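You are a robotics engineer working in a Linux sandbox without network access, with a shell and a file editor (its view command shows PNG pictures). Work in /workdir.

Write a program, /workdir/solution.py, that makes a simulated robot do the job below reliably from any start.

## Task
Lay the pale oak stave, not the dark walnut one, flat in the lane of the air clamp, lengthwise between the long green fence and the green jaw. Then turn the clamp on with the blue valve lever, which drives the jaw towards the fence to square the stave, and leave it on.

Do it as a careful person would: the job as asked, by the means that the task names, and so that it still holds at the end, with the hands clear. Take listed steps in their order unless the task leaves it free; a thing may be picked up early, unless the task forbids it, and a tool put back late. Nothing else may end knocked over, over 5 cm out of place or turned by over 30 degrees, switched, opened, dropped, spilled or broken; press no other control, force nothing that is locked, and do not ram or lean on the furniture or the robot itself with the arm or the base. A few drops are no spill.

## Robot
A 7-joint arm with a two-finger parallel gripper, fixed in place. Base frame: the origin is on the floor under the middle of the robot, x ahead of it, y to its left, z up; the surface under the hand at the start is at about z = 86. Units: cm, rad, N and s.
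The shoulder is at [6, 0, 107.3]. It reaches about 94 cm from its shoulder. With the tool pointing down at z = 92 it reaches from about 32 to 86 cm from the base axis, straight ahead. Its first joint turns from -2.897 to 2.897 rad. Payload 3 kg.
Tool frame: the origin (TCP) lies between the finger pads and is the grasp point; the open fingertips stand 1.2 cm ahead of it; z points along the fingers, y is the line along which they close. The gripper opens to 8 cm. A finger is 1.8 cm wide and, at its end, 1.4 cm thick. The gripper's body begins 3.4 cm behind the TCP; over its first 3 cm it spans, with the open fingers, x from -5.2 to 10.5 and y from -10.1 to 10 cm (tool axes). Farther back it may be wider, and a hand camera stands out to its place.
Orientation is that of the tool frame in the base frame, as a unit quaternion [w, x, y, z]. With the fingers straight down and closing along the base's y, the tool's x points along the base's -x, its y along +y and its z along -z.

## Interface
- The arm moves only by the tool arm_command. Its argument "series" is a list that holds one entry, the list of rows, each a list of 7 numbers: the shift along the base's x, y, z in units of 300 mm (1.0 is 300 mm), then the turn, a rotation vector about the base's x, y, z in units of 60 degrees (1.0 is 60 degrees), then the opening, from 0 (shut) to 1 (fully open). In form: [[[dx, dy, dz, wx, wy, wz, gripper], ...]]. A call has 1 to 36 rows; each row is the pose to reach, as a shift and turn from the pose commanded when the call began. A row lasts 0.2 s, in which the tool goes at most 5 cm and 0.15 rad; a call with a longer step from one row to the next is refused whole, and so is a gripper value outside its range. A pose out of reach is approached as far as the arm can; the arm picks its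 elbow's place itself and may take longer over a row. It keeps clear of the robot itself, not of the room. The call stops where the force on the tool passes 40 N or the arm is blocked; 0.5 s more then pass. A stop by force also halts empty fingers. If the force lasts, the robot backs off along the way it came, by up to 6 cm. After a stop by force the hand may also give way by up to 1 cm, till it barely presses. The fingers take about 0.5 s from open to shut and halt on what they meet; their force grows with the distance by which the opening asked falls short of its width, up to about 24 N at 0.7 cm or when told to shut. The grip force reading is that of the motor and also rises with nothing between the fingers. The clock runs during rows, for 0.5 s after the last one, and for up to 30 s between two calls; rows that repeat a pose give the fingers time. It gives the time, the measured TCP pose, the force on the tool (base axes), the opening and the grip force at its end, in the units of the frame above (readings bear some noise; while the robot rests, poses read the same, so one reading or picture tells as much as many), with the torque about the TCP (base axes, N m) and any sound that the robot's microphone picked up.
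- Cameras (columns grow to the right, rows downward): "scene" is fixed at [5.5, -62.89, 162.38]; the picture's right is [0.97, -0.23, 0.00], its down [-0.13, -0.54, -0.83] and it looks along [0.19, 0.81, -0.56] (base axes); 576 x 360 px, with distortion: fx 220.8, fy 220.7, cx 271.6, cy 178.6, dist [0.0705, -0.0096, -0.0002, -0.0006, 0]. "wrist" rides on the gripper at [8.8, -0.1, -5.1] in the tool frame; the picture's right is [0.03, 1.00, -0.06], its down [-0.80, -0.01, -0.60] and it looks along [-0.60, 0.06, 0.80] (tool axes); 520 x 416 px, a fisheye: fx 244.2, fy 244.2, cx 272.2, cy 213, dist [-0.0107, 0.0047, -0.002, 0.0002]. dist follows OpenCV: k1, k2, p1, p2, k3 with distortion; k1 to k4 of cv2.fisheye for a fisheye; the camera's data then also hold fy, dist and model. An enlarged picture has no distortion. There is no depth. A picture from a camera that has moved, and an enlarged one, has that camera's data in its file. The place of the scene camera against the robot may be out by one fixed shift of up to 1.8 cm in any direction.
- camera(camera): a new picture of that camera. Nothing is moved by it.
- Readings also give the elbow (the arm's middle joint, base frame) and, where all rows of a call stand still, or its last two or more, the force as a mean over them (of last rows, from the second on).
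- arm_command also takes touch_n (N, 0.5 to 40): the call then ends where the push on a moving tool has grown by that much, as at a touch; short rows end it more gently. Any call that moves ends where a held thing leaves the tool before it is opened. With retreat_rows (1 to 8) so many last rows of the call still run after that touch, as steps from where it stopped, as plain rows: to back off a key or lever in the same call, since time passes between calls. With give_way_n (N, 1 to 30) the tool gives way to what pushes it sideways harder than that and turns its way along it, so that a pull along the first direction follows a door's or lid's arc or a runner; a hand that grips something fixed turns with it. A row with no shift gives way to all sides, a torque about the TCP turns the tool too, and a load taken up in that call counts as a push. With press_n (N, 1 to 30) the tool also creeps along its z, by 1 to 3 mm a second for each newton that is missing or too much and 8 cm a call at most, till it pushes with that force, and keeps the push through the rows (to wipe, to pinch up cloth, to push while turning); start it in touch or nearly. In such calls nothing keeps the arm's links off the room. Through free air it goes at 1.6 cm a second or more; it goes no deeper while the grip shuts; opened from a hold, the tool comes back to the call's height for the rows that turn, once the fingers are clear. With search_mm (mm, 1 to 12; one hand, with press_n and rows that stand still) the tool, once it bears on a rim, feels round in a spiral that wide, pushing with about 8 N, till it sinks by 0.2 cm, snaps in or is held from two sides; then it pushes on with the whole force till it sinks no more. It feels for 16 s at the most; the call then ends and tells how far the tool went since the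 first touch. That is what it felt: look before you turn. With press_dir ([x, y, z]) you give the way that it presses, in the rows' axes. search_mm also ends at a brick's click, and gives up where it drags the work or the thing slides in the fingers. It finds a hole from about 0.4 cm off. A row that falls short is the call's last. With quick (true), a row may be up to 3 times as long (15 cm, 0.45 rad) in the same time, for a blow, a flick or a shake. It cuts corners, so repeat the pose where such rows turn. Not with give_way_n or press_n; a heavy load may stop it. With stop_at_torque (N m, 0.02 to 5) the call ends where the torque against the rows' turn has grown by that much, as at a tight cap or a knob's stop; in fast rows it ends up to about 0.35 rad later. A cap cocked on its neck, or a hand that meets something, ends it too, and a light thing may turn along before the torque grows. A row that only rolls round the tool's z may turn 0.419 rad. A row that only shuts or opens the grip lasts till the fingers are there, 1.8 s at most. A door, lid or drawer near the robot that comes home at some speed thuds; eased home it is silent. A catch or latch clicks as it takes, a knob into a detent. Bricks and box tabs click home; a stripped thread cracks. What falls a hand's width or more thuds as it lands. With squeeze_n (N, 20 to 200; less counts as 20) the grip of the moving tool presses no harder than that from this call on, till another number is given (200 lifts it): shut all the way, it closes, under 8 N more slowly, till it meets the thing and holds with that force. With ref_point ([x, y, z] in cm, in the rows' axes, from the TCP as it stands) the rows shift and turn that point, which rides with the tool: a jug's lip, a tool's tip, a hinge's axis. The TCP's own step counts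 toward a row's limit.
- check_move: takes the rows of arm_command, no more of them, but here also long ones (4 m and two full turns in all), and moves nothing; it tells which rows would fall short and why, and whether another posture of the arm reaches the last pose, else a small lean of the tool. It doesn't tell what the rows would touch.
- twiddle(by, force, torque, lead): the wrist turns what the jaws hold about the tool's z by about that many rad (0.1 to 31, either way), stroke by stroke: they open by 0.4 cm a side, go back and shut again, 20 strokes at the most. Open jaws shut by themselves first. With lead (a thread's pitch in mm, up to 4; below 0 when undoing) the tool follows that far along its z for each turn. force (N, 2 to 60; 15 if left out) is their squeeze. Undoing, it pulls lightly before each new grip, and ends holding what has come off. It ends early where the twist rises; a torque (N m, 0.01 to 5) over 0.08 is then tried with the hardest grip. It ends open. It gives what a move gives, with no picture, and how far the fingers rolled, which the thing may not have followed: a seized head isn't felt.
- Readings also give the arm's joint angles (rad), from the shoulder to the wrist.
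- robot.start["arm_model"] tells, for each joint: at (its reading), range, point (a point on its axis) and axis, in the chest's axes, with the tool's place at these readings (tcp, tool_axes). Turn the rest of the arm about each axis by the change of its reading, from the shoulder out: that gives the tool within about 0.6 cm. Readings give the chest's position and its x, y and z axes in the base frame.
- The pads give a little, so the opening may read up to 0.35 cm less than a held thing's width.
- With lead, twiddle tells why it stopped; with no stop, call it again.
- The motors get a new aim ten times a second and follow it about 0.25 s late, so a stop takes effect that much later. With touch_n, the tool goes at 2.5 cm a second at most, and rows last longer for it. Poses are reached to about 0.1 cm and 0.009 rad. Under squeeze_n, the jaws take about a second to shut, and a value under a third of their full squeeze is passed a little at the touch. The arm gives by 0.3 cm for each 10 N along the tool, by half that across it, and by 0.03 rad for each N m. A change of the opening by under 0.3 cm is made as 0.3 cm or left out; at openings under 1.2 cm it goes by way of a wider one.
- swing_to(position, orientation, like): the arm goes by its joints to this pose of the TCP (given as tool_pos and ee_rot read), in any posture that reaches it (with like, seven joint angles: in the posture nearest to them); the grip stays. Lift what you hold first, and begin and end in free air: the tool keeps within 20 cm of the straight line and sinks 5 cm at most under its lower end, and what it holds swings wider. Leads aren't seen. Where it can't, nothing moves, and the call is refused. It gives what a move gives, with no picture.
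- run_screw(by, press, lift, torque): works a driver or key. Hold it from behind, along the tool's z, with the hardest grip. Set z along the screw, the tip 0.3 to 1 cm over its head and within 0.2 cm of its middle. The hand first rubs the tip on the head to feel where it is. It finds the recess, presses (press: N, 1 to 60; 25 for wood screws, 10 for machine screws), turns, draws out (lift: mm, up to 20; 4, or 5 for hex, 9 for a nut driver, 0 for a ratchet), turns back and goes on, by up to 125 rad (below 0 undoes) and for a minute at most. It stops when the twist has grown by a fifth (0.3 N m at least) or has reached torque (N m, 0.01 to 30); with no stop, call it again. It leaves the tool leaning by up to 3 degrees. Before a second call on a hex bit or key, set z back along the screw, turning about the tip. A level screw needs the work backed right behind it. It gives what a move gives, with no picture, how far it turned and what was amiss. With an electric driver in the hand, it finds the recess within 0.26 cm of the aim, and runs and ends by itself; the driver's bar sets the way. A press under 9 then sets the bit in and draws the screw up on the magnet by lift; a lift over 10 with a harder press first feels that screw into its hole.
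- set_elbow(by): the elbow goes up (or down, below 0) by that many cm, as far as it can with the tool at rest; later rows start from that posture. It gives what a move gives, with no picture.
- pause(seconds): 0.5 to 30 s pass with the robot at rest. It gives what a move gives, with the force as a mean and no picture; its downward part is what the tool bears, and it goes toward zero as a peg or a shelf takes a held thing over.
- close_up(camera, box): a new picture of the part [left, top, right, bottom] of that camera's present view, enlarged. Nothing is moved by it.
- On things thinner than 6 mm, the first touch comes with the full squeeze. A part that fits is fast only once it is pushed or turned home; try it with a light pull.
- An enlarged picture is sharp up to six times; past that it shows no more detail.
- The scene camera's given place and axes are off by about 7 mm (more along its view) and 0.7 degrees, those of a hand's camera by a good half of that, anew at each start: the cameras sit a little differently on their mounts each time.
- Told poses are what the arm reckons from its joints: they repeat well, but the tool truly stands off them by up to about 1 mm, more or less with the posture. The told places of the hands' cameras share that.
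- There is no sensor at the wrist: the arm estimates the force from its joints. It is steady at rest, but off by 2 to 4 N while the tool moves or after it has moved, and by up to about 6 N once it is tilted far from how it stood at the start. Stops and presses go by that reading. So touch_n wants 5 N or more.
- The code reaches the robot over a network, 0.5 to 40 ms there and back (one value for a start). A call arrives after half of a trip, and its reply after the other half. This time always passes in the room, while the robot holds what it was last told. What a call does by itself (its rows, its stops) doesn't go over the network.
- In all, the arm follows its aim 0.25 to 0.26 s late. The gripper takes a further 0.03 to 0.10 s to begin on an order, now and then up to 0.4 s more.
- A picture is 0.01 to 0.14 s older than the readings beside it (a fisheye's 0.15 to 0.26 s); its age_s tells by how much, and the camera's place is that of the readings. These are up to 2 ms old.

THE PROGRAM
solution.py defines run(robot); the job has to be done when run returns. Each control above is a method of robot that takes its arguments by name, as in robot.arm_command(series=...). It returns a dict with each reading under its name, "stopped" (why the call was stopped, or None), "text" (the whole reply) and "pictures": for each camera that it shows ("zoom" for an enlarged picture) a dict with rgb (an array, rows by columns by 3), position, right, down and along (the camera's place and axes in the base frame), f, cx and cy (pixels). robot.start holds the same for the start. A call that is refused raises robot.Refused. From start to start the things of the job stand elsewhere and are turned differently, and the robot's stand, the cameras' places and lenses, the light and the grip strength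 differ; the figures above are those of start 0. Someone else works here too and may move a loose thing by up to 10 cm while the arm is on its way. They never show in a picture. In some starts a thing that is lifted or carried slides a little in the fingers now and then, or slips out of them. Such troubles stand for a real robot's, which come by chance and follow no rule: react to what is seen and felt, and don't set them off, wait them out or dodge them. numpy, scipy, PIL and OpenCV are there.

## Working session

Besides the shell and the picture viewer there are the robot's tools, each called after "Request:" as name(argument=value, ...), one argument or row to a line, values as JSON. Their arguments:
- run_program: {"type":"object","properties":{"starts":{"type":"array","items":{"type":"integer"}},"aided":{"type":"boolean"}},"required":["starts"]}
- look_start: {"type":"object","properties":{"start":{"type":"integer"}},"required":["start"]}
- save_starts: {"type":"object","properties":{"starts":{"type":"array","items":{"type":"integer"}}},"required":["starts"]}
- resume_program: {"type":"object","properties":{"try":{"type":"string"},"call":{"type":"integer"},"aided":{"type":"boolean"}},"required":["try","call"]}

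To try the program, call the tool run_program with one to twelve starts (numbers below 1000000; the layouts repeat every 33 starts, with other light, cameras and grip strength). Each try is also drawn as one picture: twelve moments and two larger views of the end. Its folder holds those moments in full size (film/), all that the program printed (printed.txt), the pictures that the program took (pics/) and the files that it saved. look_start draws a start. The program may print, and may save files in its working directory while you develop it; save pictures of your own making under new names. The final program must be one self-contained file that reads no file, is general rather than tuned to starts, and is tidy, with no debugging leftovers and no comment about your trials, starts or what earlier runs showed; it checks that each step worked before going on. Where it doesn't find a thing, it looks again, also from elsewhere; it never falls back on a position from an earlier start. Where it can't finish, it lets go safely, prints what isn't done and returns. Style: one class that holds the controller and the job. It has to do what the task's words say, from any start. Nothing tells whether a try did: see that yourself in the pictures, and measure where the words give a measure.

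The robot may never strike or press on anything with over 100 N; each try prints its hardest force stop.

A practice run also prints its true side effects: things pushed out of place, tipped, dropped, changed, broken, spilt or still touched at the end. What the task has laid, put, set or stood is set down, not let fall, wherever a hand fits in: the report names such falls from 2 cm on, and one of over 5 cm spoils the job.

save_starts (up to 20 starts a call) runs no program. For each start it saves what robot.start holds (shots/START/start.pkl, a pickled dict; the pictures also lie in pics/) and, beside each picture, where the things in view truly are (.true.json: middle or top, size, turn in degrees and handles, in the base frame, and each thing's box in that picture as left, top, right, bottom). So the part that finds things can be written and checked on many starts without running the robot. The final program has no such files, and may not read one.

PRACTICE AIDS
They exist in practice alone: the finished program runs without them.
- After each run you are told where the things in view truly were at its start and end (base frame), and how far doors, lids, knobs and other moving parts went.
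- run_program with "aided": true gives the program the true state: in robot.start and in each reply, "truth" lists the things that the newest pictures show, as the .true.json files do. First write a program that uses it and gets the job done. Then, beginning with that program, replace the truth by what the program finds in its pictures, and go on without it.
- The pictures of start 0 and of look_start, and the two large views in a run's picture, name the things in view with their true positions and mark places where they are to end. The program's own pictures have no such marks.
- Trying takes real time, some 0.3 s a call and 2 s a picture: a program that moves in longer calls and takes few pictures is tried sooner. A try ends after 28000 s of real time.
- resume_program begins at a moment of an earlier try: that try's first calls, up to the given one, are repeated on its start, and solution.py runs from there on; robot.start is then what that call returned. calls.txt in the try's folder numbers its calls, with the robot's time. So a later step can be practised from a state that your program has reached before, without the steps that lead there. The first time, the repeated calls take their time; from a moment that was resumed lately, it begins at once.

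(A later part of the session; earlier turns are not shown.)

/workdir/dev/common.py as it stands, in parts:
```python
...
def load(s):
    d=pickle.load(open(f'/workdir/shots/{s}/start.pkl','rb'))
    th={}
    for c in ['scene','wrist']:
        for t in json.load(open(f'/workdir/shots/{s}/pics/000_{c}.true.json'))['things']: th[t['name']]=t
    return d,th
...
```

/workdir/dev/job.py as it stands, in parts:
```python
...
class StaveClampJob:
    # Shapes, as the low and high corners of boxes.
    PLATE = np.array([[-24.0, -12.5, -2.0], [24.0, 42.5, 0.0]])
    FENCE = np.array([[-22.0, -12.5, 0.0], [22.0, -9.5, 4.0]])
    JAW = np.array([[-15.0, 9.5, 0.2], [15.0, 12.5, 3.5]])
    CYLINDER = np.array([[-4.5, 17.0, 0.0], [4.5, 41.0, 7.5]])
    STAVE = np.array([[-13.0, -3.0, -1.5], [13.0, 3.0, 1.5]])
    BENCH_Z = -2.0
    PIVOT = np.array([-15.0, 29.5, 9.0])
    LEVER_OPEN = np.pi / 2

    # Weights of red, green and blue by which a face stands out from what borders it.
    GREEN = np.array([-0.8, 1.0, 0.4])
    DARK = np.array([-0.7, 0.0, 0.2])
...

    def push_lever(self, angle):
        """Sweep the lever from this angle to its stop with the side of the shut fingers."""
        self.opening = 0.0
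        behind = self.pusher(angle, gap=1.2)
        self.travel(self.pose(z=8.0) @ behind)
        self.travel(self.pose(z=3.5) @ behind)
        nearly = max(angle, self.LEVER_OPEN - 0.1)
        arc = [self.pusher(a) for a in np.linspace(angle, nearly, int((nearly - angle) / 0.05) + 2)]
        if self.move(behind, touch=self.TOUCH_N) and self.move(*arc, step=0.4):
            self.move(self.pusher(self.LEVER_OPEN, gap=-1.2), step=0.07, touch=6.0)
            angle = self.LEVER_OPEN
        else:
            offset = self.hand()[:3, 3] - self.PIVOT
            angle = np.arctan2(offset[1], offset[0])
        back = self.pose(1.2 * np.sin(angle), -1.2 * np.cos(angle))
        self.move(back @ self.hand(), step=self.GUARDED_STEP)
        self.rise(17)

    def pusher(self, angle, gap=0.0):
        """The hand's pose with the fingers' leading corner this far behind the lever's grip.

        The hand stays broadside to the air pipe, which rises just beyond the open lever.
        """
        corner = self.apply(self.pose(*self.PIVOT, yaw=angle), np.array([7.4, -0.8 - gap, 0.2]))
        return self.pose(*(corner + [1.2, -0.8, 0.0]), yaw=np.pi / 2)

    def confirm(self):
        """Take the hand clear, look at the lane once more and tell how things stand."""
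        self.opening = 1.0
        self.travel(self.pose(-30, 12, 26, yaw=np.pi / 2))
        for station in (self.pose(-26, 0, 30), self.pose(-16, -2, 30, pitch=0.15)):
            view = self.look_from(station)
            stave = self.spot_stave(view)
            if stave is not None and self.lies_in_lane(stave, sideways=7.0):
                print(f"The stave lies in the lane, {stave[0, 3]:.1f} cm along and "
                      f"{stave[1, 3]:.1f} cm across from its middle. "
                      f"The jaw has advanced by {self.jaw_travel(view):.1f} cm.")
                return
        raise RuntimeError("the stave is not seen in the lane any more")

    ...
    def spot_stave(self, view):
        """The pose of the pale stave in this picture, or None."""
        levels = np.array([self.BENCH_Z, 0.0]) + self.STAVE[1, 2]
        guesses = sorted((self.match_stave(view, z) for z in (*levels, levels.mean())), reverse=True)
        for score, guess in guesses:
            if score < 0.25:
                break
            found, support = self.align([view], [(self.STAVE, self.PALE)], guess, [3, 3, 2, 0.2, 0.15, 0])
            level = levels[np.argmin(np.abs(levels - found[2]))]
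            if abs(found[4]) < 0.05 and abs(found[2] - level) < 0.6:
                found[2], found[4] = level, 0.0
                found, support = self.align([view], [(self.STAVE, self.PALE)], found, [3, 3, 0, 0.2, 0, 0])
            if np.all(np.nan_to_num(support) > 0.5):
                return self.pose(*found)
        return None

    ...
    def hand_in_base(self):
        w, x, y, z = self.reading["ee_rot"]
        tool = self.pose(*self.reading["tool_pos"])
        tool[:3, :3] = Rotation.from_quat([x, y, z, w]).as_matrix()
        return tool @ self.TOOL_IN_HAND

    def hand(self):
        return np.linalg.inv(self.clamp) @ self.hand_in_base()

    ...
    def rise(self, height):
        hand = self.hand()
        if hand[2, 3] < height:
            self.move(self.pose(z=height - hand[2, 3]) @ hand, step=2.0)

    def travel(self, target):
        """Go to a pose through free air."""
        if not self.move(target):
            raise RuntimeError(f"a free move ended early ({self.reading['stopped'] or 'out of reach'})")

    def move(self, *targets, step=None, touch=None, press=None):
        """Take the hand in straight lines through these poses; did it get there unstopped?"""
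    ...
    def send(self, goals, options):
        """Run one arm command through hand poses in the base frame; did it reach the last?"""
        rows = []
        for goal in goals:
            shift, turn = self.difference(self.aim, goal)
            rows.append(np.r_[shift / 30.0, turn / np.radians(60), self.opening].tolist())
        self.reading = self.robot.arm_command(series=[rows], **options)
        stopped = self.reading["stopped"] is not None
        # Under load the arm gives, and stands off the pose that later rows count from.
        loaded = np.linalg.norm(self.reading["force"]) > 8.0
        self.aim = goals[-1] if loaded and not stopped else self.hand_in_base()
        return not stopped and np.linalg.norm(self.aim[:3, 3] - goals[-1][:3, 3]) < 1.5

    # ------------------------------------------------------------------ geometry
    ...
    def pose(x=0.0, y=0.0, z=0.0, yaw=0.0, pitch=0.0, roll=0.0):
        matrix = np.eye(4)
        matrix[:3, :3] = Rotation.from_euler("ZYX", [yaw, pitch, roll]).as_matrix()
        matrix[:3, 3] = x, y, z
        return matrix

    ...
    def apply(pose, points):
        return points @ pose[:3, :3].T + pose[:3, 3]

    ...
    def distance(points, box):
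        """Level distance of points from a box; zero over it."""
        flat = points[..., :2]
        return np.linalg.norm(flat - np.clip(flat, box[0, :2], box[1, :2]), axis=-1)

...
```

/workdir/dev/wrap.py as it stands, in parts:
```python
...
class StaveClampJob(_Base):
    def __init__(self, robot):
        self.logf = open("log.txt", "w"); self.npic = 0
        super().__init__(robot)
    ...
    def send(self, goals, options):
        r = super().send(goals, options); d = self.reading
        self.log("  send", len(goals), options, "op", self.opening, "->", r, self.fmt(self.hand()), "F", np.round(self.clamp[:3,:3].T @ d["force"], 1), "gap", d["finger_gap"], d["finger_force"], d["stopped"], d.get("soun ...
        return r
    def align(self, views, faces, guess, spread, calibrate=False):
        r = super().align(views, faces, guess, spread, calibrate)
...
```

```bash
cd /workdir && python3 - <<'EOF'
import re
s=open('dev/job.py').read()
a=s.index("    def push_lever(self, angle):"); b=s.index("    def confirm(self):")
s=s[:a]+'''    def push_lever(self, angle):
        """Sweep the lever from this angle to its stop with the side of the shut fingers."""
        self.opening = 0.0
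        behind = self.pusher(angle, gap=1.2)
        self.travel(self.pose(z=8.0) @ behind, self.pose(z=3.5) @ behind)
        arc = [self.pusher(a) for a in (*np.arange(angle, self.LEVER_OPEN, 0.045), self.LEVER_OPEN)]
        if self.move(behind, touch=self.TOUCH_N) and self.move(*arc, step=0.5):
            self.press_home()
        x, y, _ = self.hand()[:3, 3] - self.PIVOT
        self.move(self.pose(0.15 * y, -0.15 * x) @ self.hand(), step=self.GUARDED_STEP)
        self.rise(17)

    def press_home(self):
        """Nudge the lever on till the hand gains no more way against it."""
        for nudge in np.arange(0.12, 1.9, 0.12):
            before = self.hand()[0, 3]
            if not self.move(self.pusher(self.LEVER_OPEN, gap=-nudge)):
                return
            if np.linalg.norm(self.reading["force"]) > 33.0:
                return

    def pusher(self, angle, gap=0.0):
        """The hand's pose with the fingers' leading corner this far behind the lever's grip.

        The air pipe rises just beyond the open lever, so the hand stays broadside to it and
        leans away, which keeps the wrist and the forearm off it.
        """
        corner = self.apply(self.pose(*self.PIVOT, yaw=angle), np.array([8.2, -0.8 - gap, 0.1]))
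        return self.pose(*(corner + [1.2, -0.8, 0.0]), yaw=np.pi / 2, pitch=-0.33)

'''+s[b:]
s=s.replace('''    def travel(self, target):
        """Go to a pose through free air."""
        if not self.move(target):''','''    def travel(self, *targets):
        """Go through these poses in free air."""
        if not self.move(*targets):''')
s=s.replace("abs(found[2] - level) < 0.6","abs(found[2] - level) < 1.2")
s=s.replace("level = levels[np.argmin(np.abs(levels - found[2]))]","level = levels[int(self.distance(found, self.PLATE) == 0)]")
open('dev/job.py','w').write(s)
w=open('dev/wrap.py').read()
w=w.replace('''        return r
    def align(''','''        self.joints.append((d["t"], list(d["joint angles"]), self.clamp.copy()))
        import pickle
        pickle.dump((self.robot.start.get("arm_model"), self.robot.start["chest position"], self.joints), open("joints.pkl", "wb"))
        return r
    def align(''').replace("self.npic = 0","self.npic = 0; self.joints = []; np.set_printoptions(suppress=True)")
open('dev/wrap.py','w').write(w)
EOF
cat dev/job.py dev/wrap.py > solution.py
```

```text
(no output)
```

Request:
run_program(
  starts=[13,28,4,25],
)

```text
start 13: the program ran to its end; ended at 139 s after 69 calls; force stops 0; side effects: none; picture: runs/012_start13/film.png
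truly, at the start (base frame, cm): oak stave middle [73.8, 13.1, 87.4], turned 45.0 degrees; air clamp bed top [70.2, 39.9, 88.0], turned 42.0 degrees; air clamp valve middle [42.7, 54.9, 97.0], turned to 0.0 degrees (shut 0.0, open 90.0)
truly, at the end (base frame, cm): oak stave middle [70.3, 39.9, 89.4], turned 41.0 degrees; air clamp valve middle [42.7, 54.9, 97.0], turned to 0.0 degrees (shut 0.0, open 90.0); air clamp jaw middle [62.9, 48.1, 89.8], slid to 0.0 (shut 0.0, open 11.0)
truly, parts that move: air clamp valve turns from 0 (shut) to 90 (open) degrees: 0 at the start, 0 to 0 on the way, 0 at the end; air clamp jaw slides from 0 (shut) to 110 (open) mm: 0 at the start, 0 to 0 on the way, 0 at the end; stave tenons drawer slides from 0 (shut) to 408 (open) mm: 78.2 at the start, 78.2 to 78.2 on the way, 78.2 at the end
Stopped: the lever stays at 2 degrees. Not done: turn the valve on; confirm the result

start 28: the program ran to its end; ended at 126 s after 60 calls; force stops 0; side effects: none; picture: runs/012_start28/film.png
truly, at the start (base frame, cm): oak stave middle [66.4, 22.1, 87.7], turned 46.0 degrees; air clamp bed top [58.1, 48.4, 88.2], turned 49.0 degrees; air clamp valve middle [28.9, 59.8, 97.2], turned to 0.0 degrees (shut 0.0, open 90.0)
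truly, at the end (base frame, cm): oak stave middle [58.3, 48.5, 89.7], turned 49.0 degrees; air clamp valve middle [28.9, 59.8, 97.2], turned to 0.0 degrees (shut 0.0, open 90.0); air clamp jaw middle [49.8, 55.6, 90.1], slid to 0.0 (shut 0.0, open 11.0)
truly, parts that move: air clamp valve turns from 0 (shut) to 90 (open) degrees: 0 at the start, 0 to 0 on the way, 0 at the end; air clamp jaw slides from 0 (shut) to 110 (open) mm: 0 at the start, 0 to 0 on the way, 0 at the end; stave tenons drawer slides from 0 (shut) to 408 (open) mm: 0 at the start, 0 to 0 on the way, 0 at the end
Stopped: the lever stays at 1 degrees. Not done: turn the valve on; confirm the result

start 4: the program ran to its end; ended at 158 s after 80 calls; force stops 0; side effects: none; picture: runs/012_start4/film.png
truly, at the start (base frame, cm): oak stave middle [68.8, 14.6, 88.4], turned 47.0 degrees; air clamp bed top [65.7, 40.7, 88.9], turned 43.0 degrees; air clamp valve middle [37.7, 54.8, 97.9], turned to 0.0 degrees (shut 0.0, open 90.0)
truly, at the end (base frame, cm): oak stave middle [65.7, 40.8, 90.4], turned 44.0 degrees; air clamp bed top [65.7, 40.7, 88.9], turned 43.0 degrees; air clamp valve middle [37.7, 54.8, 97.9], turned to 0.0 degrees (shut 0.0, open 90.0); air clamp jaw middle [58.1, 48.7, 90.8], slid to 0.0 (shut 0.0, open 11.0)
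truly, parts that move: air clamp valve turns from 0 (shut) to 90 (open) degrees: 0 at the start, 0 to 0 on the way, 0 at the end; air clamp jaw slides from 0 (shut) to 110 (open) mm: 0 at the start, 0 to 0 on the way, 0 at the end; stave tenons drawer slides from 0 (shut) to 408 (open) mm: 0 at the start, 0 to 0 on the way, 0 at the end
The stave left the fingers; picking it up again.
Stopped: the lever stays at 1 degrees. Not done: turn the valve on; confirm the result

start 25: the program ran to its end; ended at 154 s after 77 calls; force stops 0; side effects: none; picture: runs/012_start25/film.png
truly, at the start (base frame, cm): oak stave middle [59.6, -29.6, 86.7], turned -4.0 degrees; air clamp bed top [76.1, -15.3, 87.2], turned -6.0 degrees; air clamp valve middle [68.4, 15.1, 96.2], turned to 0.0 degrees (shut 0.0, open 90.0)
truly, at the end (base frame, cm): oak stave middle [76.0, -15.3, 88.7], turned -6.0 degrees; air clamp bed top [76.1, -15.3, 87.2], turned -6.0 degrees; air clamp valve middle [64.5, 19.9, 96.2], turned to 90.0 degrees (shut 0.0, open 90.0); air clamp jaw middle [77.2, -4.3, 89.1], slid to 0.0 (shut 0.0, open 11.0)
truly, parts that move: air clamp valve turns from 0 (shut) to 90 (open) degrees: 0 at the start, 0 to 90 on the way, 90 at the end; air clamp jaw slides from 0 (shut) to 110 (open) mm: 0 at the start, 0 to 0 on the way, 0 at the end; stave tenons drawer slides from 0 (shut) to 408 (open) mm: 0 at the start, 0 to 0 on the way, 0 at the end
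The valve lever stands at 90 degrees.
The stave lies in the lane, -0.1 cm along and 0.1 cm across from its middle. The jaw has advanced by 0.3 cm.
```

```bash
cd /workdir && awk '/read_lever/{n++} n==2' runs/012_start13/log.txt | cut -c1-330; echo;  awk '/read_lever/{n++} n==2' runs/012_start28/log.txt | cut -c1-230;  awk '/read_lever/{n++} n>=2' runs/012_start25/log.txt | cut -c1-200 | grep -v "match_st"
```

```text
[103.3] read_lever => 0.019 
[105.2]   send 7 {} op 0.0 -> True (-5.52 26.85 12.54 | 89.7 -19.0 0.2) F [-0.9  0.2 -0.1] gap 0.0 16.7 None 
[107.5]   send 8 {'touch_n': 7.0} op 0.0 -> False (-5.52 26.82 9.43 | 89.7 -19.1 0.0) F [-0.9  0.2 -0.6] gap 0.0 16.5 stopped in row 8: the force on the tool changed by as much as was asked; the commanded pose now lies on the row's line, as far along as the tool got 
[108.8]   send 4 {} op 0.0 -> True (-5.85 25.39 9.45 | 89.7 -19.1 0.0) F [-1.3  2.3 -1.6] gap 0.0 16.5 None 
[110.3]   send 5 {} op 0.0 -> True (-5.90 25.41 16.97 | 89.7 -19.1 0.0) F [-0.6  0.  -1.3] gap 0.0 16.9 None 
[111.9]   send 5 {} op 0.0 -> True (-20.98 27.01 20.98 | 90.1 0.0 -0.3) F [-1.  -1.7 -0.9] gap 0.0 16.8 None 
[111.9] look 11 (-20.98 27.01 20.98 | 90.1 0.0 -0.3)

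[91.2] read_lever => 0.004 
[93.2]   send 7 {} op 0.0 -> True (-5.59 26.76 12.60 | 89.8 -18.7 0.0) F [-1.3 -0.5  2. ] gap 0.0 15.0 None 
[95.6]   send 9 {'touch_n': 7.0} op 0.0 -> False (-5.53 26.67 9.45 | 90.4 -19.1 0.0) F [ 0.4 -0.9  2.2] gap 0.0 15.4 stopped in row 9: the force on the tool changed by as much as was asked; the commanded pose now lies on the row's
[96.9]   send 4 {} op 0.0 -> True (-5.94 25.28 9.45 | 90.3 -19.0 0.0) F [-0.4 -0.3  2.7] gap 0.0 15.1 None 
[98.5]   send 5 {} op 0.0 -> True (-5.99 25.27 16.95 | 90.3 -19.2 0.1) F [ 0.3 -1.1  0.3] gap 0.0 15.2 None 
[100.0]   send 5 {} op 0.0 -> True (-20.95 26.98 21.01 | 90.0 0.2 -0.2) F [ 0.6 -1.  -0.2] gap 0.0 15.4 None 
[100.0] look 9 (-20.95 26.98 21.01 | 90.0 0.2 -0.2)
[105.0] read_lever => 0.01 
[107.0]   send 7 {} op 0.0 -> True (-5.53 26.83 12.58 | 89.9 -18.9 0.3) F [0.3 0.9 1.5] gap 0.0 30.4 None 
[109.3]   send 8 {'touch_n': 7.0} op 0.0 -> False (-5.60 26.74 9.41 | 90.2 -19.0 -0.5) F [0.  0.8 1.6] gap 0.0 30.4 stopped in row 8: the force on the tool changed by as much as was asked; the command
[110.6]   send 4 {} op 0.0 -> True (-5.97 25.32 9.42 | 90.2 -19.0 -0.5) F [0.5 1.9 0.1] gap 0.0 30.9 None 
[112.1]   send 5 {} op 0.0 -> True (-6.02 25.35 16.98 | 90.2 -19.0 -0.5) F [ 0.3  1.1 -0.2] gap 0.0 30.4 None 
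[113.7]   send 5 {} op 0.0 -> True (-20.95 26.95 21.02 | 90.0 -0.1 -0.2) F [ 0.3 -0.3  0.4] gap 0.0 30.5 None 
[113.7] look 11 (-20.95 26.95 21.02 | 90.0 -0.1 -0.2)
[113.7] read_lever => 0.024 
[115.7]   send 7 {} op 0.0 -> True (-5.60 26.90 12.54 | 90.1 -18.7 0.2) F [0.7 0.1 1.1] gap 0.0 30.6 None 
[117.9]   send 8 {'touch_n': 7.0} op 0.0 -> False (-5.51 26.95 9.41 | 90.1 -18.9 -0.0) F [-0.1  0.7  3.3] gap 0.0 30.5 stopped in row 8: the force on the tool changed by as much as was asked; the comm
[119.2]   send 4 {} op 0.0 -> True (-5.89 25.55 9.39 | 90.1 -19.0 -0.1) F [-0.1  2.8  1.6] gap 0.0 30.2 None 
[120.7]   send 5 {} op 0.0 -> True (-5.90 25.55 17.00 | 90.2 -18.9 -0.1) F [0.3 0.4 1. ] gap 0.0 30.6 None 
[122.3]   send 5 {} op 0.0 -> True (-21.01 26.94 21.04 | 89.8 -0.1 -0.2) F [0.5 0.7 0.1] gap 0.0 30.1 None 
[122.3] look 12 (-21.01 26.94 21.04 | 89.8 -0.1 -0.2)
[122.3] read_lever => 0.029 
[124.2]   send 7 {} op 0.0 -> True (-5.48 26.95 12.53 | 90.2 -19.0 0.2) F [-0.5  2.1  2.3] gap 0.0 30.0 None 
[126.4]   send 8 {'touch_n': 7.0} op 0.0 -> True (-5.56 27.02 9.39 | 90.1 -18.8 -0.3) F [1.3 1.8 6.1] gap 0.0 30.6 None 
[134.1]   send 36 {} op 0.0 -> True (-11.89 36.59 9.29 | 89.2 -19.3 -0.4) F [17.1  0.9  6.8] gap 0.0 29.6 None 
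[135.2]   send 3 {} op 0.0 -> True (-12.32 36.68 9.31 | 89.4 -19.3 -0.4) F [18.4  1.3  5.7] gap 0.0 30.2 None 
[136.2]   send 2 {} op 0.0 -> True (-12.46 36.71 9.30 | 89.4 -19.3 -0.4) F [18.1  3.   6.9] gap 0.0 30.1 None 
[137.1]   send 2 {} op 0.0 -> True (-12.63 36.73 9.30 | 89.4 -19.3 -0.4) F [17.3  2.1  6.3] gap 0.0 30.3 None 
[138.0]   send 2 {} op 0.0 -> True (-12.74 36.77 9.30 | 89.6 -19.2 -0.4) F [17.6  3.   6.4] gap 0.0 30.0 None 
[139.0]   send 2 {} op 0.0 -> True (-12.83 36.77 9.32 | 89.6 -19.2 -0.4) F [17.9  4.4  6.5] gap 0.0 30.4 None 
[139.9]   send 2 {} op 0.0 -> True (-12.97 36.77 9.30 | 89.7 -19.2 -0.4) F [18.9  5.   6.8] gap 0.0 29.5 None 
[140.8]   send 2 {} op 0.0 -> True (-13.00 36.78 9.30 | 89.7 -19.2 -0.4) F [20.4  5.2  6.4] gap 0.0 29.9 None 
[141.8]   send 2 {} op 0.0 -> True (-13.01 36.78 9.30 | 89.7 -19.1 -0.5) F [24.8  6.7  5.5] gap 0.0 29.6 None 
[142.7]   send 2 {} op 0.0 -> True (-13.01 36.78 9.30 | 89.7 -19.1 -0.6) F [29.6  8.1  5. ] gap 0.0 30.4 None 
[143.6]   send 2 {} op 0.0 -> True (-13.01 36.78 9.30 | 89.7 -19.1 -0.6) F [31.4  7.4  4.3] gap 0.0 29.2 None 
[144.5]   send 2 {} op 0.0 -> True (-13.02 36.78 9.30 | 89.7 -19.0 -0.7) F [36.1  8.6  3.8] gap 0.0 30.0 None 
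[146.3]   send 6 {} op 0.0 -> True (-11.91 36.43 9.00 | 89.7 -18.9 -0.3) F [-0.5  0.7  1.4] gap 0.0 30.2 None 
[148.0]   send 6 {} op 0.0 -> True (-11.95 36.46 17.03 | 89.7 -18.9 -0.3) F [1.  0.9 0.3] gap 0.0 30.5 None 
[149.5]   send 5 {} op 0.0 -> True (-21.05 26.94 21.01 | 89.9 -0.1 -0.2) F [0.9 1.7 1.4] gap 0.0 30.4 None 
[149.5] look 13 (-21.05 26.94 21.01 | 89.9 -0.1 -0.2)
[149.5] read_lever => 1.578 
[151.3]   send 6 {} op 1.0 -> True (-29.96 11.99 26.01 | 90.1 0.1 -0.1) F [-0.3 -0.5 -0.3] gap 8.0 0.1 None 
[154.4]   send 13 {} op 1.0 -> True (-25.97 -0.02 29.94 | -0.1 0.2 0.1) F [0.3 0.7 0.1] gap 8.0 0.1 None 
[154.4] look 14 (-25.97 -0.02 29.94 | -0.1 0.2 0.1)
[154.4]   align [ 0.8 -0.   0.5  0.   0.   0. ] -> [-0.615  0.051  2.05  -0.     0.012  0.   ] [1. 1. 1. 1.] 
[154.4]   align [-0.62  0.05  1.5  -0.    0.    0.  ] -> [-0.098  0.053  1.5   -0.     0.     0.   ] [1. 1. 1. 1.] 
[154.4] spot_stave => (-0.10 0.05 1.50 | -0.0 0.0 0.0) base (75.94 -15.26 88.71 | -5.8 0.0 0.0)
[154.4] jaw_travel => 0.3 
```

```bash
cd /workdir && python3 - <<'EOF'
s=open('dev/job.py').read()
s=s.replace('''        corner = self.apply(self.pose(*self.PIVOT, yaw=angle), np.array([8.2, -0.8 - gap, 0.1]))
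        return self.pose(*(corner + [1.2, -0.8, 0.0]), yaw=np.pi / 2, pitch=-0.33)''','''        radius = 7.0 + 1.2 * np.sin(angle)     # less where the cylinder is near
        corner = self.apply(self.pose(*self.PIVOT, yaw=angle), np.array([radius, -0.8 - gap, 0.35]))
        return self.pose(*(corner + [1.2, -0.8, 0.0]), yaw=np.pi / 2, pitch=-0.25)''')
s=s.replace('''        stopped = self.reading["stopped"] is not None
        # Under load the arm gives, and stands off the pose that later rows count from.
        loaded = np.linalg.norm(self.reading["force"]) > 8.0
        self.aim = goals[-1] if loaded and not stopped else self.hand_in_base()
        return not stopped and np.linalg.norm(self.aim[:3, 3] - goals[-1][:3, 3]) < 1.5
''','''        hand = self.hand_in_base()
        arrived = self.reading["stopped"] is None and np.linalg.norm((hand - goals[-1])[:3, 3]) < 1.5
        self.aim = goals[-1] if arrived else hand
        return arrived
''')
s=s.replace('''or 'out of reach'})")
''','''or 'out of reach'})")
        self.aim = self.hand_in_base()
''')
s=s.replace("[4.5, 41.0, 7.5]","[4.5, 41.0, 8.0]")
open('dev/job.py','w').write(s)
EOF
cat dev/job.py dev/wrap.py > solution.py
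cat > dev/clear.py <<'EOF'
import pickle,sys,numpy as np
from scipy.spatial.transform import Rotation as R
def fk(m,q):
    P=np.array(m['point'],float);A=np.array(m['axis'],float);t=np.array(m['tcp'],float)
    for i in range(7):
        r=R.from_rotvec(A[i]/np.linalg.norm(A[i])*(q[i]-m['at'][i]))
        if i<6: P[i+1:]=P[i]+r.apply(P[i+1:]-P[i]);A[i+1:]=r.apply(A[i+1:])
        t=P[i]+r.apply(t-P[i])
    return P,A,t
def clearance(m,c,q,cl):
    P,A,t=fk(m,q); Ti=np.linalg.inv(cl); f=lambda p:(p+c)@Ti[:3,:3].T+Ti[:3,3]
    P,t,A=f(P),f(t),A@Ti[:3,:3].T
    w=P[5]; caps=[(w,w+7.5*A[5],5.2),(w+8.5*A[5],w-20*A[4]+6*A[5],3.5),(w,w-30*A[4],5.7),(P[6],P[6]-12*A[6],5)]
    d=min(np.min(np.linalg.norm(np.linspace(a,b,30)[:,:2]-[-17,43.7],axis=1))-r-0.7 for a,b,r in caps)
    return d,t,w,A[5],P[3]
if __name__=='__main__':
  np.set_printoptions(precision=1,suppress=True)
  for run in sys.argv[1:]:
    m,c,J=pickle.load(open(run+'/joints.pkl','rb'))
    res=[(*clearance(m,np.array(c),q,cl),tt) for tt,q,cl in J[2:]]
    b=min(res,key=lambda r:r[0]); Q=np.array([q for _,q,_ in J]); rg=np.array(m['range'])
    print(run,'min clearance %.1f'%b[0],'tcp',b[1],'wrist',b[2],'elbow',b[4],'t',b[5],'start %.1f'%clearance(m,np.array(c),m['at'],J[-1][2])[0],'jmargin',np.minimum(Q-rg[:,0],rg[:,1]-Q).min(0))
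EOF
```

```text
(no output)
```

Request:
run_program(
  starts=[13,28,4],
)

```text
start 13: the program ran to its end; ended at 136 s after 67 calls; force stops 0; side effects: none; picture: runs/013_start13/film.png
truly, at the start (base frame, cm): oak stave middle [73.8, 13.1, 87.4], turned 45.0 degrees; air clamp bed top [70.2, 39.9, 88.0], turned 42.0 degrees; air clamp valve middle [42.7, 54.9, 97.0], turned to 0.0 degrees (shut 0.0, open 90.0)
truly, at the end (base frame, cm): oak stave middle [70.2, 39.9, 89.4], turned 42.0 degrees; air clamp bed top [70.2, 39.9, 88.0], turned 42.0 degrees; air clamp valve middle [36.5, 55.3, 97.0], turned to 90.0 degrees (shut 0.0, open 90.0); air clamp jaw middle [62.9, 48.1, 89.8], slid to 0.0 (shut 0.0, open 11.0)
truly, parts that move: air clamp valve turns from 0 (shut) to 90 (open) degrees: 0 at the start, 0 to 90 on the way, 90 at the end; air clamp jaw slides from 0 (shut) to 110 (open) mm: 0 at the start, 0 to 0 on the way, 0 at the end; stave tenons drawer slides from 0 (shut) to 408 (open) mm: 78.2 at the start, 78.2 to 78.2 on the way, 78.2 at the end
The valve lever stands at 91 degrees.
The stave lies in the lane, 0.0 cm along and -0.1 cm across from its middle. The jaw has advanced by 0.1 cm.

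start 28: the program ran to its end; ended at 171 s after 95 calls; force stops 0; side effects: none; picture: runs/013_start28/film.png
truly, at the start (base frame, cm): oak stave middle [66.4, 22.1, 87.7], turned 46.0 degrees; air clamp bed top [58.1, 48.4, 88.2], turned 49.0 degrees; air clamp valve middle [28.9, 59.8, 97.2], turned to 0.0 degrees (shut 0.0, open 90.0)
truly, at the end (base frame, cm): oak stave middle [58.2, 48.3, 89.7], turned 49.0 degrees; air clamp bed top [58.1, 48.4, 88.2], turned 49.0 degrees; air clamp valve middle [22.7, 59.4, 97.2], turned to 90.0 degrees (shut 0.0, open 90.0); air clamp jaw middle [49.8, 55.6, 90.1], slid to 0.0 (shut 0.0, open 11.0)
truly, parts that move: air clamp valve turns from 0 (shut) to 90 (open) degrees: 0 at the start, 0 to 90 on the way, 90 at the end; air clamp jaw slides from 0 (shut) to 110 (open) mm: 0 at the start, 0 to 0 on the way, 0 at the end; stave tenons drawer slides from 0 (shut) to 408 (open) mm: 0 at the start, 0 to 0 on the way, 0 at the end
The stave is not where it was; looking again.
The stave is not where it was; looking again.
The stave is not where it was; looking again.
The stave is not where it was; looking again.
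The stave is not where it was; looking again.
The stave is not where it was; looking again.
The valve lever stands at 93 degrees.
The stave lies in the lane, -0.1 cm along and -0.3 cm across from its middle. The jaw has advanced by 0.6 cm.

start 4: the program ran to its end; ended at 141 s after 67 calls; force stops 0; side effects: none; picture: runs/013_start4/film.png
truly, at the start (base frame, cm): oak stave middle [68.8, 14.6, 88.4], turned 47.0 degrees; air clamp bed top [65.7, 40.7, 88.9], turned 43.0 degrees; air clamp valve middle [37.7, 54.8, 97.9], turned to 0.0 degrees (shut 0.0, open 90.0)
truly, at the end (base frame, cm): oak stave middle [65.7, 40.7, 90.4], turned 43.0 degrees; air clamp bed top [65.7, 40.7, 88.9], turned 43.0 degrees; air clamp valve middle [32.9, 55.8, 97.9], turned to 69.2 degrees (shut 0.0, open 90.0); air clamp jaw middle [58.1, 48.7, 90.8], slid to 0.0 (shut 0.0, open 11.0)
truly, parts that move: air clamp valve turns from 0 (shut) to 90 (open) degrees: 0 at the start, 0 to 69.2 on the way, 69.2 at the end; air clamp jaw slides from 0 (shut) to 110 (open) mm: 0 at the start, 0 to 0 on the way, 0 at the end; stave tenons drawer slides from 0 (shut) to 408 (open) mm: 0 at the start, 0 to 0 on the way, 0 at the end
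The stave is not where it was; looking again.
Stopped: the lever stays at 69 degrees. Not done: turn the valve on; confirm the result
```

```bash
cd /workdir && python3 dev/clear.py runs/013*; for s in 13 28 4; do awk '/read_lever/{n++} n==2' runs/013_start$s/log.txt | cut -c1-150; done
```

```text
runs/013_start13 min clearance 1.5 tcp [-12.1  36.1   9.2] wrist [-20.9  30.5  29.2] elbow [-55.6  20.7  44.7] t 115.0 start 17.4 jmargin [1.6 0.8 1.9 0.3 2.4 1.1 1.2]
runs/013_start28 min clearance 3.3 tcp [-11.7  36.    9.3] wrist [-20.4  29.   28.8] elbow [-52.8  14.3  45.3] t 148.3 start 23.7 jmargin [1.6 1.  2.2 0.1 2.5 1.2 1. ]
runs/013_start4 min clearance -0.7 tcp [-9.  35.5 11.5] wrist [-17.6  31.3  31.9] elbow [-55.3  27.2  42.2] t 127.9 start 17.7 jmargin [0.3 0.8 0.9 0.2 2.  1.3 1.1]
[103.0] read_lever => 0.019 
[105.0]   send 7 {} op 0.0 -> True (-6.69 26.83 12.85 | 90.1 -14.4 -0.2) F [-1.1  0.4  0.9] gap 0.0 16.3 None 
[107.3]   send 9 {'touch_n': 7.0} op 0.0 -> True (-6.77 26.85 9.24 | 90.1 -14.1 0.2) F [-0.2 -0.8 -0.7] gap 0.0 16.5 None 
[115.0]   send 36 {} op 0.0 -> True (-11.99 36.03 9.25 | 89.8 -13.8 -0.1) F [  8.5 -13.3  -3.6] gap 0.0 16.8 None 
[116.2]   send 3 {} op 0.0 -> True (-12.51 36.15 9.25 | 89.8 -13.9 -0.1) F [ 10.2 -11.7  -2.2] gap 0.0 16.0 None 
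[117.1]   send 2 {} op 0.0 -> True (-12.69 36.18 9.25 | 89.8 -13.9 -0.1) F [11.1 -9.5 -2.8] gap 0.0 16.6 None 
[118.0]   send 2 {} op 0.0 -> True (-12.73 36.19 9.25 | 89.8 -13.9 -0.1) F [ 11.4 -10.7  -2.7] gap 0.0 16.4 None 
[118.9]   send 2 {} op 0.0 -> True (-12.92 36.21 9.26 | 89.9 -13.9 -0.2) F [12.4 -9.  -2.3] gap 0.0 17.0 None 
[119.8]   send 2 {} op 0.0 -> True (-12.99 36.20 9.25 | 89.9 -13.9 -0.2) F [14.1 -8.8 -2.9] gap 0.0 17.1 None 
[120.7]   send 2 {} op 0.0 -> True (-13.00 36.20 9.26 | 89.9 -13.9 -0.3) F [16.4 -8.5 -3.3] gap 0.0 16.7 None 
[121.6]   send 2 {} op 0.0 -> True (-13.02 36.21 9.26 | 89.9 -13.9 -0.4) F [19.2 -7.  -4.1] gap 0.0 16.6 None 
[122.5]   send 2 {} op 0.0 -> True (-13.04 36.20 9.26 | 89.8 -13.9 -0.5) F [22.9 -7.  -5.2] gap 0.0 16.5 None 
[123.5]   send 2 {} op 0.0 -> True (-13.08 36.25 9.26 | 89.8 -14.0 -0.6) F [25.9 -5.5 -5.9] gap 0.0 16.2 None 
[124.4]   send 2 {} op 0.0 -> True (-13.09 36.25 9.27 | 89.8 -14.1 -0.7) F [30.1 -5.1 -6.8] gap 0.0 16.8 None 
[125.3]   send 2 {} op 0.0 -> True (-13.10 36.24 9.27 | 89.8 -14.0 -0.8) F [33.8 -3.5 -7.4] gap 0.0 16.4 None 
[127.0]   send 6 {} op 0.0 -> True (-12.14 35.89 9.24 | 89.7 -13.9 -0.4) F [-1.8  2.5 -0.3] gap 0.0 16.5 None 
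[128.5]   send 5 {} op 0.0 -> True (-12.19 35.88 16.91 | 89.7 -13.9 -0.4) F [-1.7  1.1  0. ] gap 0.0 16.6 None 
[130.0]   send 5 {} op 0.0 -> True (-21.00 26.98 21.00 | 89.9 -0.1 0.0) F [-1.2 -1.3 -0.1] gap 0.0 16.5 None 
[130.0] look 11 (-21.00 26.98 21.00 | 89.9 -0.1 0.0)
[131.2]   send 3 {} op 0.0 -> True (-25.08 21.97 23.97 | 90.0 0.4 0.1) F [-1.7 -0.1 -0.2] gap 0.0 16.8 None 
[131.2] look 12 (-25.08 21.97 23.97 | 90.0 0.4 0.1)
[136.5] read_lever => -0.002 
[138.5]   send 7 {} op 0.0 -> True (-6.79 26.67 12.81 | 90.3 -14.6 -0.3) F [-0.3 -0.3  2.4] gap 0.0 15.9 None 
[140.6]   send 8 {'touch_n': 7.0} op 0.0 -> True (-6.78 26.72 9.31 | 90.1 -14.3 0.0) F [ 0.9 -0.3  1.6] gap 0.0 15.8 None 
[148.3]   send 36 {} op 0.0 -> True (-11.65 36.00 9.30 | 89.7 -13.9 -0.2) F [ 13.6 -13.5  -2.6] gap 0.0 15.3 None 
[149.4]   send 3 {} op 0.0 -> True (-12.38 36.19 9.30 | 89.7 -13.9 -0.2) F [ 14.  -11.7  -2.9] gap 0.0 15.6 None 
[150.4]   send 2 {} op 0.0 -> True (-12.49 36.21 9.30 | 89.5 -13.9 -0.2) F [ 14.7 -11.1  -3.1] gap 0.0 15.8 None 
[151.3]   send 2 {} op 0.0 -> True (-12.56 36.24 9.29 | 89.5 -14.0 -0.2) F [ 14.4 -10.8  -2.2] gap 0.0 15.8 None 
[152.2]   send 2 {} op 0.0 -> True (-12.71 36.26 9.30 | 89.7 -14.0 -0.3) F [16.6 -9.7 -2.7] gap 0.0 15.6 None 
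[153.1]   send 2 {} op 0.0 -> True (-12.85 36.30 9.31 | 89.7 -14.0 -0.3) F [ 16.9 -10.3  -2.4] gap 0.0 15.5 None 
[154.1]   send 2 {} op 0.0 -> True (-12.94 36.32 9.29 | 89.7 -14.0 -0.3) F [ 17.2 -10.9  -2. ] gap 0.0 15.8 None 
[155.0]   send 2 {} op 0.0 -> True (-13.01 36.34 9.29 | 89.7 -14.0 -0.3) F [ 17.3 -10.8  -2.1] gap 0.0 15.3 None 
[155.9]   send 2 {} op 0.0 -> True (-13.14 36.34 9.30 | 89.7 -14.1 -0.4) F [ 17.9 -10.2  -2.1] gap 0.0 15.5 None 
[156.8]   send 2 {} op 0.0 -> True (-13.25 36.35 9.30 | 89.8 -14.1 -0.4) F [ 18.4 -10.1  -1.9] gap 0.0 16.2 None 
[157.8]   send 2 {} op 0.0 -> True (-13.34 36.37 9.29 | 89.8 -14.1 -0.4) F [18.7 -8.7 -2.8] gap 0.0 16.3 None 
[158.7]   send 2 {} op 0.0 -> True (-13.37 36.38 9.29 | 89.8 -14.1 -0.4) F [20.7 -8.4 -3. ] gap 0.0 15.5 None 
[159.6]   send 2 {} op 0.0 -> True (-13.40 36.38 9.29 | 89.7 -14.1 -0.5) F [25.1 -7.7 -3.9] gap 0.0 15.5 None 
[160.5]   send 2 {} op 0.0 -> True (-13.42 36.37 9.30 | 89.7 -14.1 -0.7) F [29.5 -7.  -5. ] gap 0.0 15.7 None 
[161.4]   send 2 {} op 0.0 -> True (-13.45 36.37 9.30 | 89.7 -14.1 -0.7) F [32.8 -5.  -5.6] gap 0.0 15.7 None 
[163.2]   send 6 {} op 0.0 -> True (-12.39 36.21 9.34 | 89.4 -14.1 -0.4) F [-0.5  0.1  1.2] gap 0.0 16.0 None 
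[164.7]   send 5 {} op 0.0 -> True (-12.40 36.25 16.96 | 89.5 -14.1 -0.5) F [-0.  -0.3 -0.1] gap 0.0 16.0 None 
[166.2]   send 5 {} op 0.0 -> True (-20.93 26.96 21.04 | 89.7 -0.3 0.1) F [ 0.6 -0.8 -0.6] gap 0.0 15.7 None 
[166.2] look 21 (-20.93 26.96 21.04 | 89.7 -0.3 0.1)
[101.2] read_lever => 0.035 
[103.1]   send 7 {} op 0.0 -> True (-6.63 26.95 12.79 | 89.9 -14.4 0.1) F [ 1.   0.8 -0.2] gap 0.0 18.6 None 
[105.3]   send 8 {'touch_n': 7.0} op 0.0 -> True (-6.68 26.91 9.37 | 89.9 -14.2 0.1) F [ 0.2  0.5 -0.4] gap 0.0 18.0 None 
[112.5]   send 36 {} op 0.0 -> False (-10.27 35.29 9.36 | 88.7 -14.0 -0.6) F [ 2.4 -3.1 -1.3] gap 0.0 18.1 stopped in row 34: the arm was blocked (for
[113.8]   send 4 {} op 0.0 -> True (-9.55 34.67 9.36 | 88.8 -14.1 -0.4) F [-0.6 -0.3 -1.3] gap 0.0 18.1 None 
[115.3]   send 5 {} op 0.0 -> True (-9.75 34.75 17.05 | 88.8 -14.1 -0.4) F [-0.5 -0.2 -1.3] gap 0.0 17.5 None 
[116.8]   send 5 {} op 0.0 -> True (-21.20 27.14 21.02 | 89.9 -0.0 0.3) F [ 0.4  0.6 -0.7] gap 0.0 18.0 None 
[116.8] look 11 (-21.20 27.14 21.02 | 89.9 -0.0 0.3)
```

```bash
cd /workdir && python3 - <<'EOF'
import sys,pickle; sys.path.insert(0,'dev')
from clear import *
np.set_printoptions(precision=2,suppress=True,linewidth=200)
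m,c,J=pickle.load(open('runs/013_start4/joints.pkl','rb'))
for t,q,cl in J[:45]:
    d,tcp,w,a,e=clearance(m,np.array(c),q,cl); print('%.0f'%t,np.array(q),tcp.round(0),e.round(0),'%.1f'%d)
EOF
grep "still_there\|look \|spot_stave\|plan_grip" runs/013_start28/log.txt | cut -c1-140
```

```text
3 [ 1.24 -0.81 -0.53  2.24 -0.38  1.64  0.09] [-38.   0.  36.] [-85.  -1.  46.] 42.3
5 [ 1.43 -0.13 -0.8   1.85 -0.12  1.63 -0.09] [-24.   2.  30.] [-66.   7.  51.] 28.8
8 [ 1.29  0.12 -0.86  1.85  0.1   1.21 -1.45] [-15.  -5.  22.] [-60.  11.  48.] 32.9
12 [ 1.5   0.03 -0.87  1.93  0.02  1.19  0.97] [-15.   5.  22.] [-62.  11.  49.] 24.7
15 [ 1.48  0.07 -0.95  2.13  0.07  0.97 -0.27] [-18.  -0.  14.] [-61.  11.  50.] 29.1
16 [ 1.41  0.23 -0.88  2.21  0.24  0.8  -0.39] [-18.  -0.   7.] [-58.  14.  48.] 28.1
21 [ 1.35  0.35 -0.81  2.22  0.39  0.71 -0.48] [-18.   0.   1.] [-54.  16.  46.] 27.3
24 [ 1.44  0.07 -0.91  2.14  0.06  0.96 -0.26] [-18.   0.  14.] [-62.  11.  50.] 29.0
27 [ 1.76 -0.1  -0.69  2.09 -0.07  1.15 -1.22] [-21.  27.  21.] [-65.  11.  50.] 11.4
30 [ 0.94  0.69 -0.96  1.29  0.35  1.65 -0.74] [-15. -20.  20.] [-47.   9.  40.] 36.1
32 [ 1.21  0.28 -1.14  2.16  0.33  0.89 -0.94] [-27. -22.   9.] [-57.  10.  48.] 43.6
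35 [ 1.11  0.4  -1.02  2.18  0.47  0.81 -1.04] [-27. -22.   4.] [-54.  11.  46.] 42.3
37 [ 1.28  0.2  -1.22  2.11  0.23  0.97 -0.87] [-27. -22.  13.] [-60.  10.  49.] 44.9
38 [ 0.92  0.69 -0.96  1.29  0.35  1.66 -0.76] [-16. -21.  20.] [-47.   9.  40.] 36.8
40 [ 0.86  0.71 -0.91  1.58  0.59  1.15 -0.98] [-15. -27.   9.] [-46.   8.  39.] 39.7
43 [ 0.83  0.76 -0.85  1.61  0.63  1.06 -1.  ] [-15. -27.   4.] [-45.   7.  37.] 39.6
46 [ 0.81  0.83 -0.81  1.62  0.69  1.   -1.02] [-15. -27.  -1.] [-44.   7.  36.] 39.3
48 [ 0.81  0.83 -0.81  1.62  0.69  1.   -1.02] [-15. -27.  -1.] [-44.   7.  36.] 39.4
50 [ 0.82  0.77 -0.84  1.62  0.64  1.04 -1.  ] [-15. -27.   3.] [-45.   7.  37.] 39.6
58 [ 1.02  0.44 -1.07  2.19  0.54  0.81 -1.17] [-33. -27.   3.] [-53.   9.  45.] 44.8
60 [ 1.09  0.35 -1.19  2.32  0.48  0.75 -1.2 ] [-38. -27.   3.] [-56.   9.  47.] 47.4
68 [ 2.2   0.45 -1.92  2.69  0.66  0.73 -1.04] [-38.  -9.   3.] [-62.  22.  48.] 36.8
72 [ 2.54  0.64 -1.98  2.8   0.83  0.83 -0.93] [-38.   0.   3.] [-67.  29.  46.] 32.0
80 [ 1.8   0.54 -1.28  2.26  0.71  0.85 -0.71] [-20.   0.   3.] [-55.  23.  44.] 24.9
88 [ 1.31  0.9  -0.96  1.53  0.78  1.14 -0.57] [-3. -0.  3.] [-44.  20.  34.] 20.3
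90 [ 1.24  0.95 -0.93  1.39  0.78  1.19 -0.53] [0. 0. 3.] [-43.  19.  33.] 20.5
93 [ 1.23  0.97 -0.91  1.4   0.79  1.16 -0.54] [0. 0. 2.] [-43.  19.  32.] 20.4
94 [ 1.23  0.97 -0.91  1.4   0.79  1.16 -0.54] [0. 0. 2.] [-43.  19.  32.] 20.4
96 [ 1.23  0.84 -0.98  1.3   0.69  1.35 -0.48] [ 0.  0. 13.] [-45.  18.  36.] 21.4
98 [ 1.26  0.75 -1.06  1.24  0.5   1.75 -0.47] [-8. -0. 20.] [-46.  17.  39.] 22.3
101 [ 2.12 -0.17 -1.02  2.09 -0.17  1.14 -1.16] [-21.  27.  21.] [-65.   9.  50.] 11.4
103 [ 1.67  0.55 -0.9   1.68  0.74  1.19 -1.79] [-7. 27. 13.] [-53.  24.  43.] 7.4
105 [ 1.65  0.58 -0.86  1.71  0.77  1.13 -1.82] [-7. 27.  9.] [-53.  25.  42.] 7.4
112 [ 1.83  0.53 -0.87  1.8   0.75  1.03 -1.67] [-10.  35.   9.] [-56.  27.  43.] -0.6
114 [ 1.8   0.54 -0.86  1.77  0.76  1.04 -1.68] [-10.  35.   9.] [-55.  27.  43.] -0.1
115 [ 1.84  0.45 -0.92  1.71  0.65  1.17 -1.59] [-10.  35.  17.] [-57.  25.  45.] 0.6
117 [ 2.19 -0.2  -1.07  2.09 -0.19  1.15 -1.13] [-21.  27.  21.] [-64.   8.  50.] 11.3
119 [ 1.82  0.55 -0.91  1.7   0.74  1.14 -1.67] [-9. 35. 13.] [-56.  27.  43.] -0.6
120 [ 1.82  0.57 -0.91  1.71  0.77  1.12 -1.69] [-9. 35. 11.] [-55.  27.  42.] -0.7
122 [ 1.78  0.58 -0.89  1.69  0.78  1.13 -1.7 ] [-8. 34. 11.] [-55.  27.  42.] 0.3
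123 [ 1.81  0.53 -0.94  1.62  0.71  1.23 -1.65] [-8. 35. 17.] [-56.  26.  43.] 0.6
124 [ 2.24 -0.21 -1.12  2.09 -0.21  1.15 -1.11] [-21.  27.  21.] [-64.   8.  50.] 11.5
126 [ 1.83  0.56 -0.93  1.68  0.76  1.17 -1.67] [-9. 35. 13.] [-55.  27.  42.] -0.7
128 [ 1.83  0.57 -0.92  1.71  0.78  1.13 -1.69] [-9. 35. 12.] [-55.  27.  42.] -0.7
129 [ 1.79  0.59 -0.9   1.67  0.78  1.15 -1.7 ] [-8. 35. 12.] [-55.  27.  42.] 0.2
[4.4] look 1 (-23.95 1.99 30.01 | 0.0 14.3 -0.1)
[7.6] look 2 (-14.98 -5.02 22.01 | 63.2 -0.0 0.2)
[11.8] look 3 (-15.03 5.04 21.97 | -63.2 0.1 -0.4)
[26.7] look 4 (-20.98 27.04 21.04 | 90.0 -0.1 0.0)
[30.1] look 5 (-15.06 -20.09 19.91 | -0.3 17.2 0.1)
[30.1] spot_stave => (-14.08 -23.56 -0.50 | -2.9 0.0 0.0) base (66.45 21.91 87.72 | 45.2 0.0 0.0)
[30.1] plan_grip => ['(-14.08 -23.56 -0.40 | -2.9 0.0 0.0)', True] 
[34.6] look 6 (-14.06 -23.50 4.00 | -2.8 -0.1 -0.0)
[34.6] still_there => False 
[37.6] look 7 (-14.05 -23.45 20.04 | 0.1 17.0 0.2)
[37.6] spot_stave => (-14.09 -23.42 -0.50 | -2.9 0.0 0.0) base (66.34 21.99 87.72 | 45.2 0.0 0.0)
[37.6] plan_grip => ['(-14.09 -23.42 -0.40 | -2.9 0.0 0.0)', True] 
[42.2] look 8 (-14.15 -23.38 3.89 | -3.1 0.2 0.1)
[42.2] still_there => False 
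[45.2] look 9 (-14.14 -23.37 19.94 | -0.2 16.9 0.1)
[45.2] spot_stave => (-14.07 -23.55 -0.50 | -3.1 0.0 0.0) base (66.45 21.92 87.72 | 45.0 0.0 0.0)
[45.2] plan_grip => ['(-14.07 -23.55 -0.40 | -3.1 0.0 0.0)', True] 
[49.7] look 10 (-14.06 -23.52 3.96 | -3.1 -0.1 -0.0)
[49.7] still_there => False 
[52.8] look 11 (-14.10 -23.54 20.02 | 0.2 17.0 0.1)
[52.8] spot_stave => (-14.06 -23.53 -0.50 | -3.0 0.0 0.0) base (66.44 21.94 87.72 | 45.1 0.0 0.0)
[52.8] plan_grip => ['(-14.06 -23.53 -0.40 | -3.0 0.0 0.0)', True] 
[57.1] look 12 (-14.02 -23.52 3.96 | -3.1 -0.4 -0.0)
[57.1] still_there => False 
[60.2] look 13 (-14.06 -23.49 20.01 | 0.0 16.8 0.1)
[60.2] spot_stave => (-14.05 -23.55 -0.50 | -3.1 0.0 0.0) base (66.46 21.94 87.72 | 45.0 0.0 0.0)
[60.2] plan_grip => ['(-14.05 -23.55 -0.40 | -3.1 0.0 0.0)', True] 
[64.5] look 14 (-14.09 -23.55 3.94 | -3.2 -0.1 -0.1)
[64.5] still_there => False 
[67.6] look 15 (-14.06 -23.55 19.94 | 0.1 17.1 -0.0)
[67.6] spot_stave => (-14.09 -23.59 -0.50 | -3.0 0.0 0.0) base (66.46 21.88 87.72 | 45.1 0.0 0.0)
[67.6] plan_grip => ['(-14.09 -23.59 -0.40 | -3.0 0.0 0.0)', True] 
[72.1] look 16 (-14.10 -23.56 4.00 | -2.9 -0.1 -0.0)
[72.1] still_there => False 
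[75.1] look 17 (-14.09 -23.54 20.01 | 0.3 16.9 0.0)
[75.1] spot_stave => (-14.07 -23.57 -0.50 | -3.0 0.0 0.0) base (66.46 21.91 87.72 | 45.1 0.0 0.0)
[75.1] plan_grip => ['(-14.07 -23.57 -0.40 | -3.0 0.0 0.0)', True] 
[79.7] look 18 (-14.09 -23.59 4.02 | -3.4 0.1 0.0)
[79.7] still_there => True 
[132.9] look 19 (-8.02 0.02 20.02 | 0.0 17.0 0.0)
[132.9] spot_stave => (-0.00 0.03 1.50 | -0.2 0.0 0.0) base (58.30 48.14 89.72 | 47.9 0.0 0.0)
[136.5] look 20 (-21.06 26.94 21.00 | 89.8 0.5 -0.1)
[166.2] look 21 (-20.93 26.96 21.04 | 89.7 -0.3 0.1)
[171.1] look 22 (-26.03 -0.05 30.03 | -0.2 0.2 0.2)
[171.1] spot_stave => (-0.09 -0.30 1.50 | -0.5 0.0 0.0) base (58.48 47.85 89.72 | 47.6 0.0 0.0)
```

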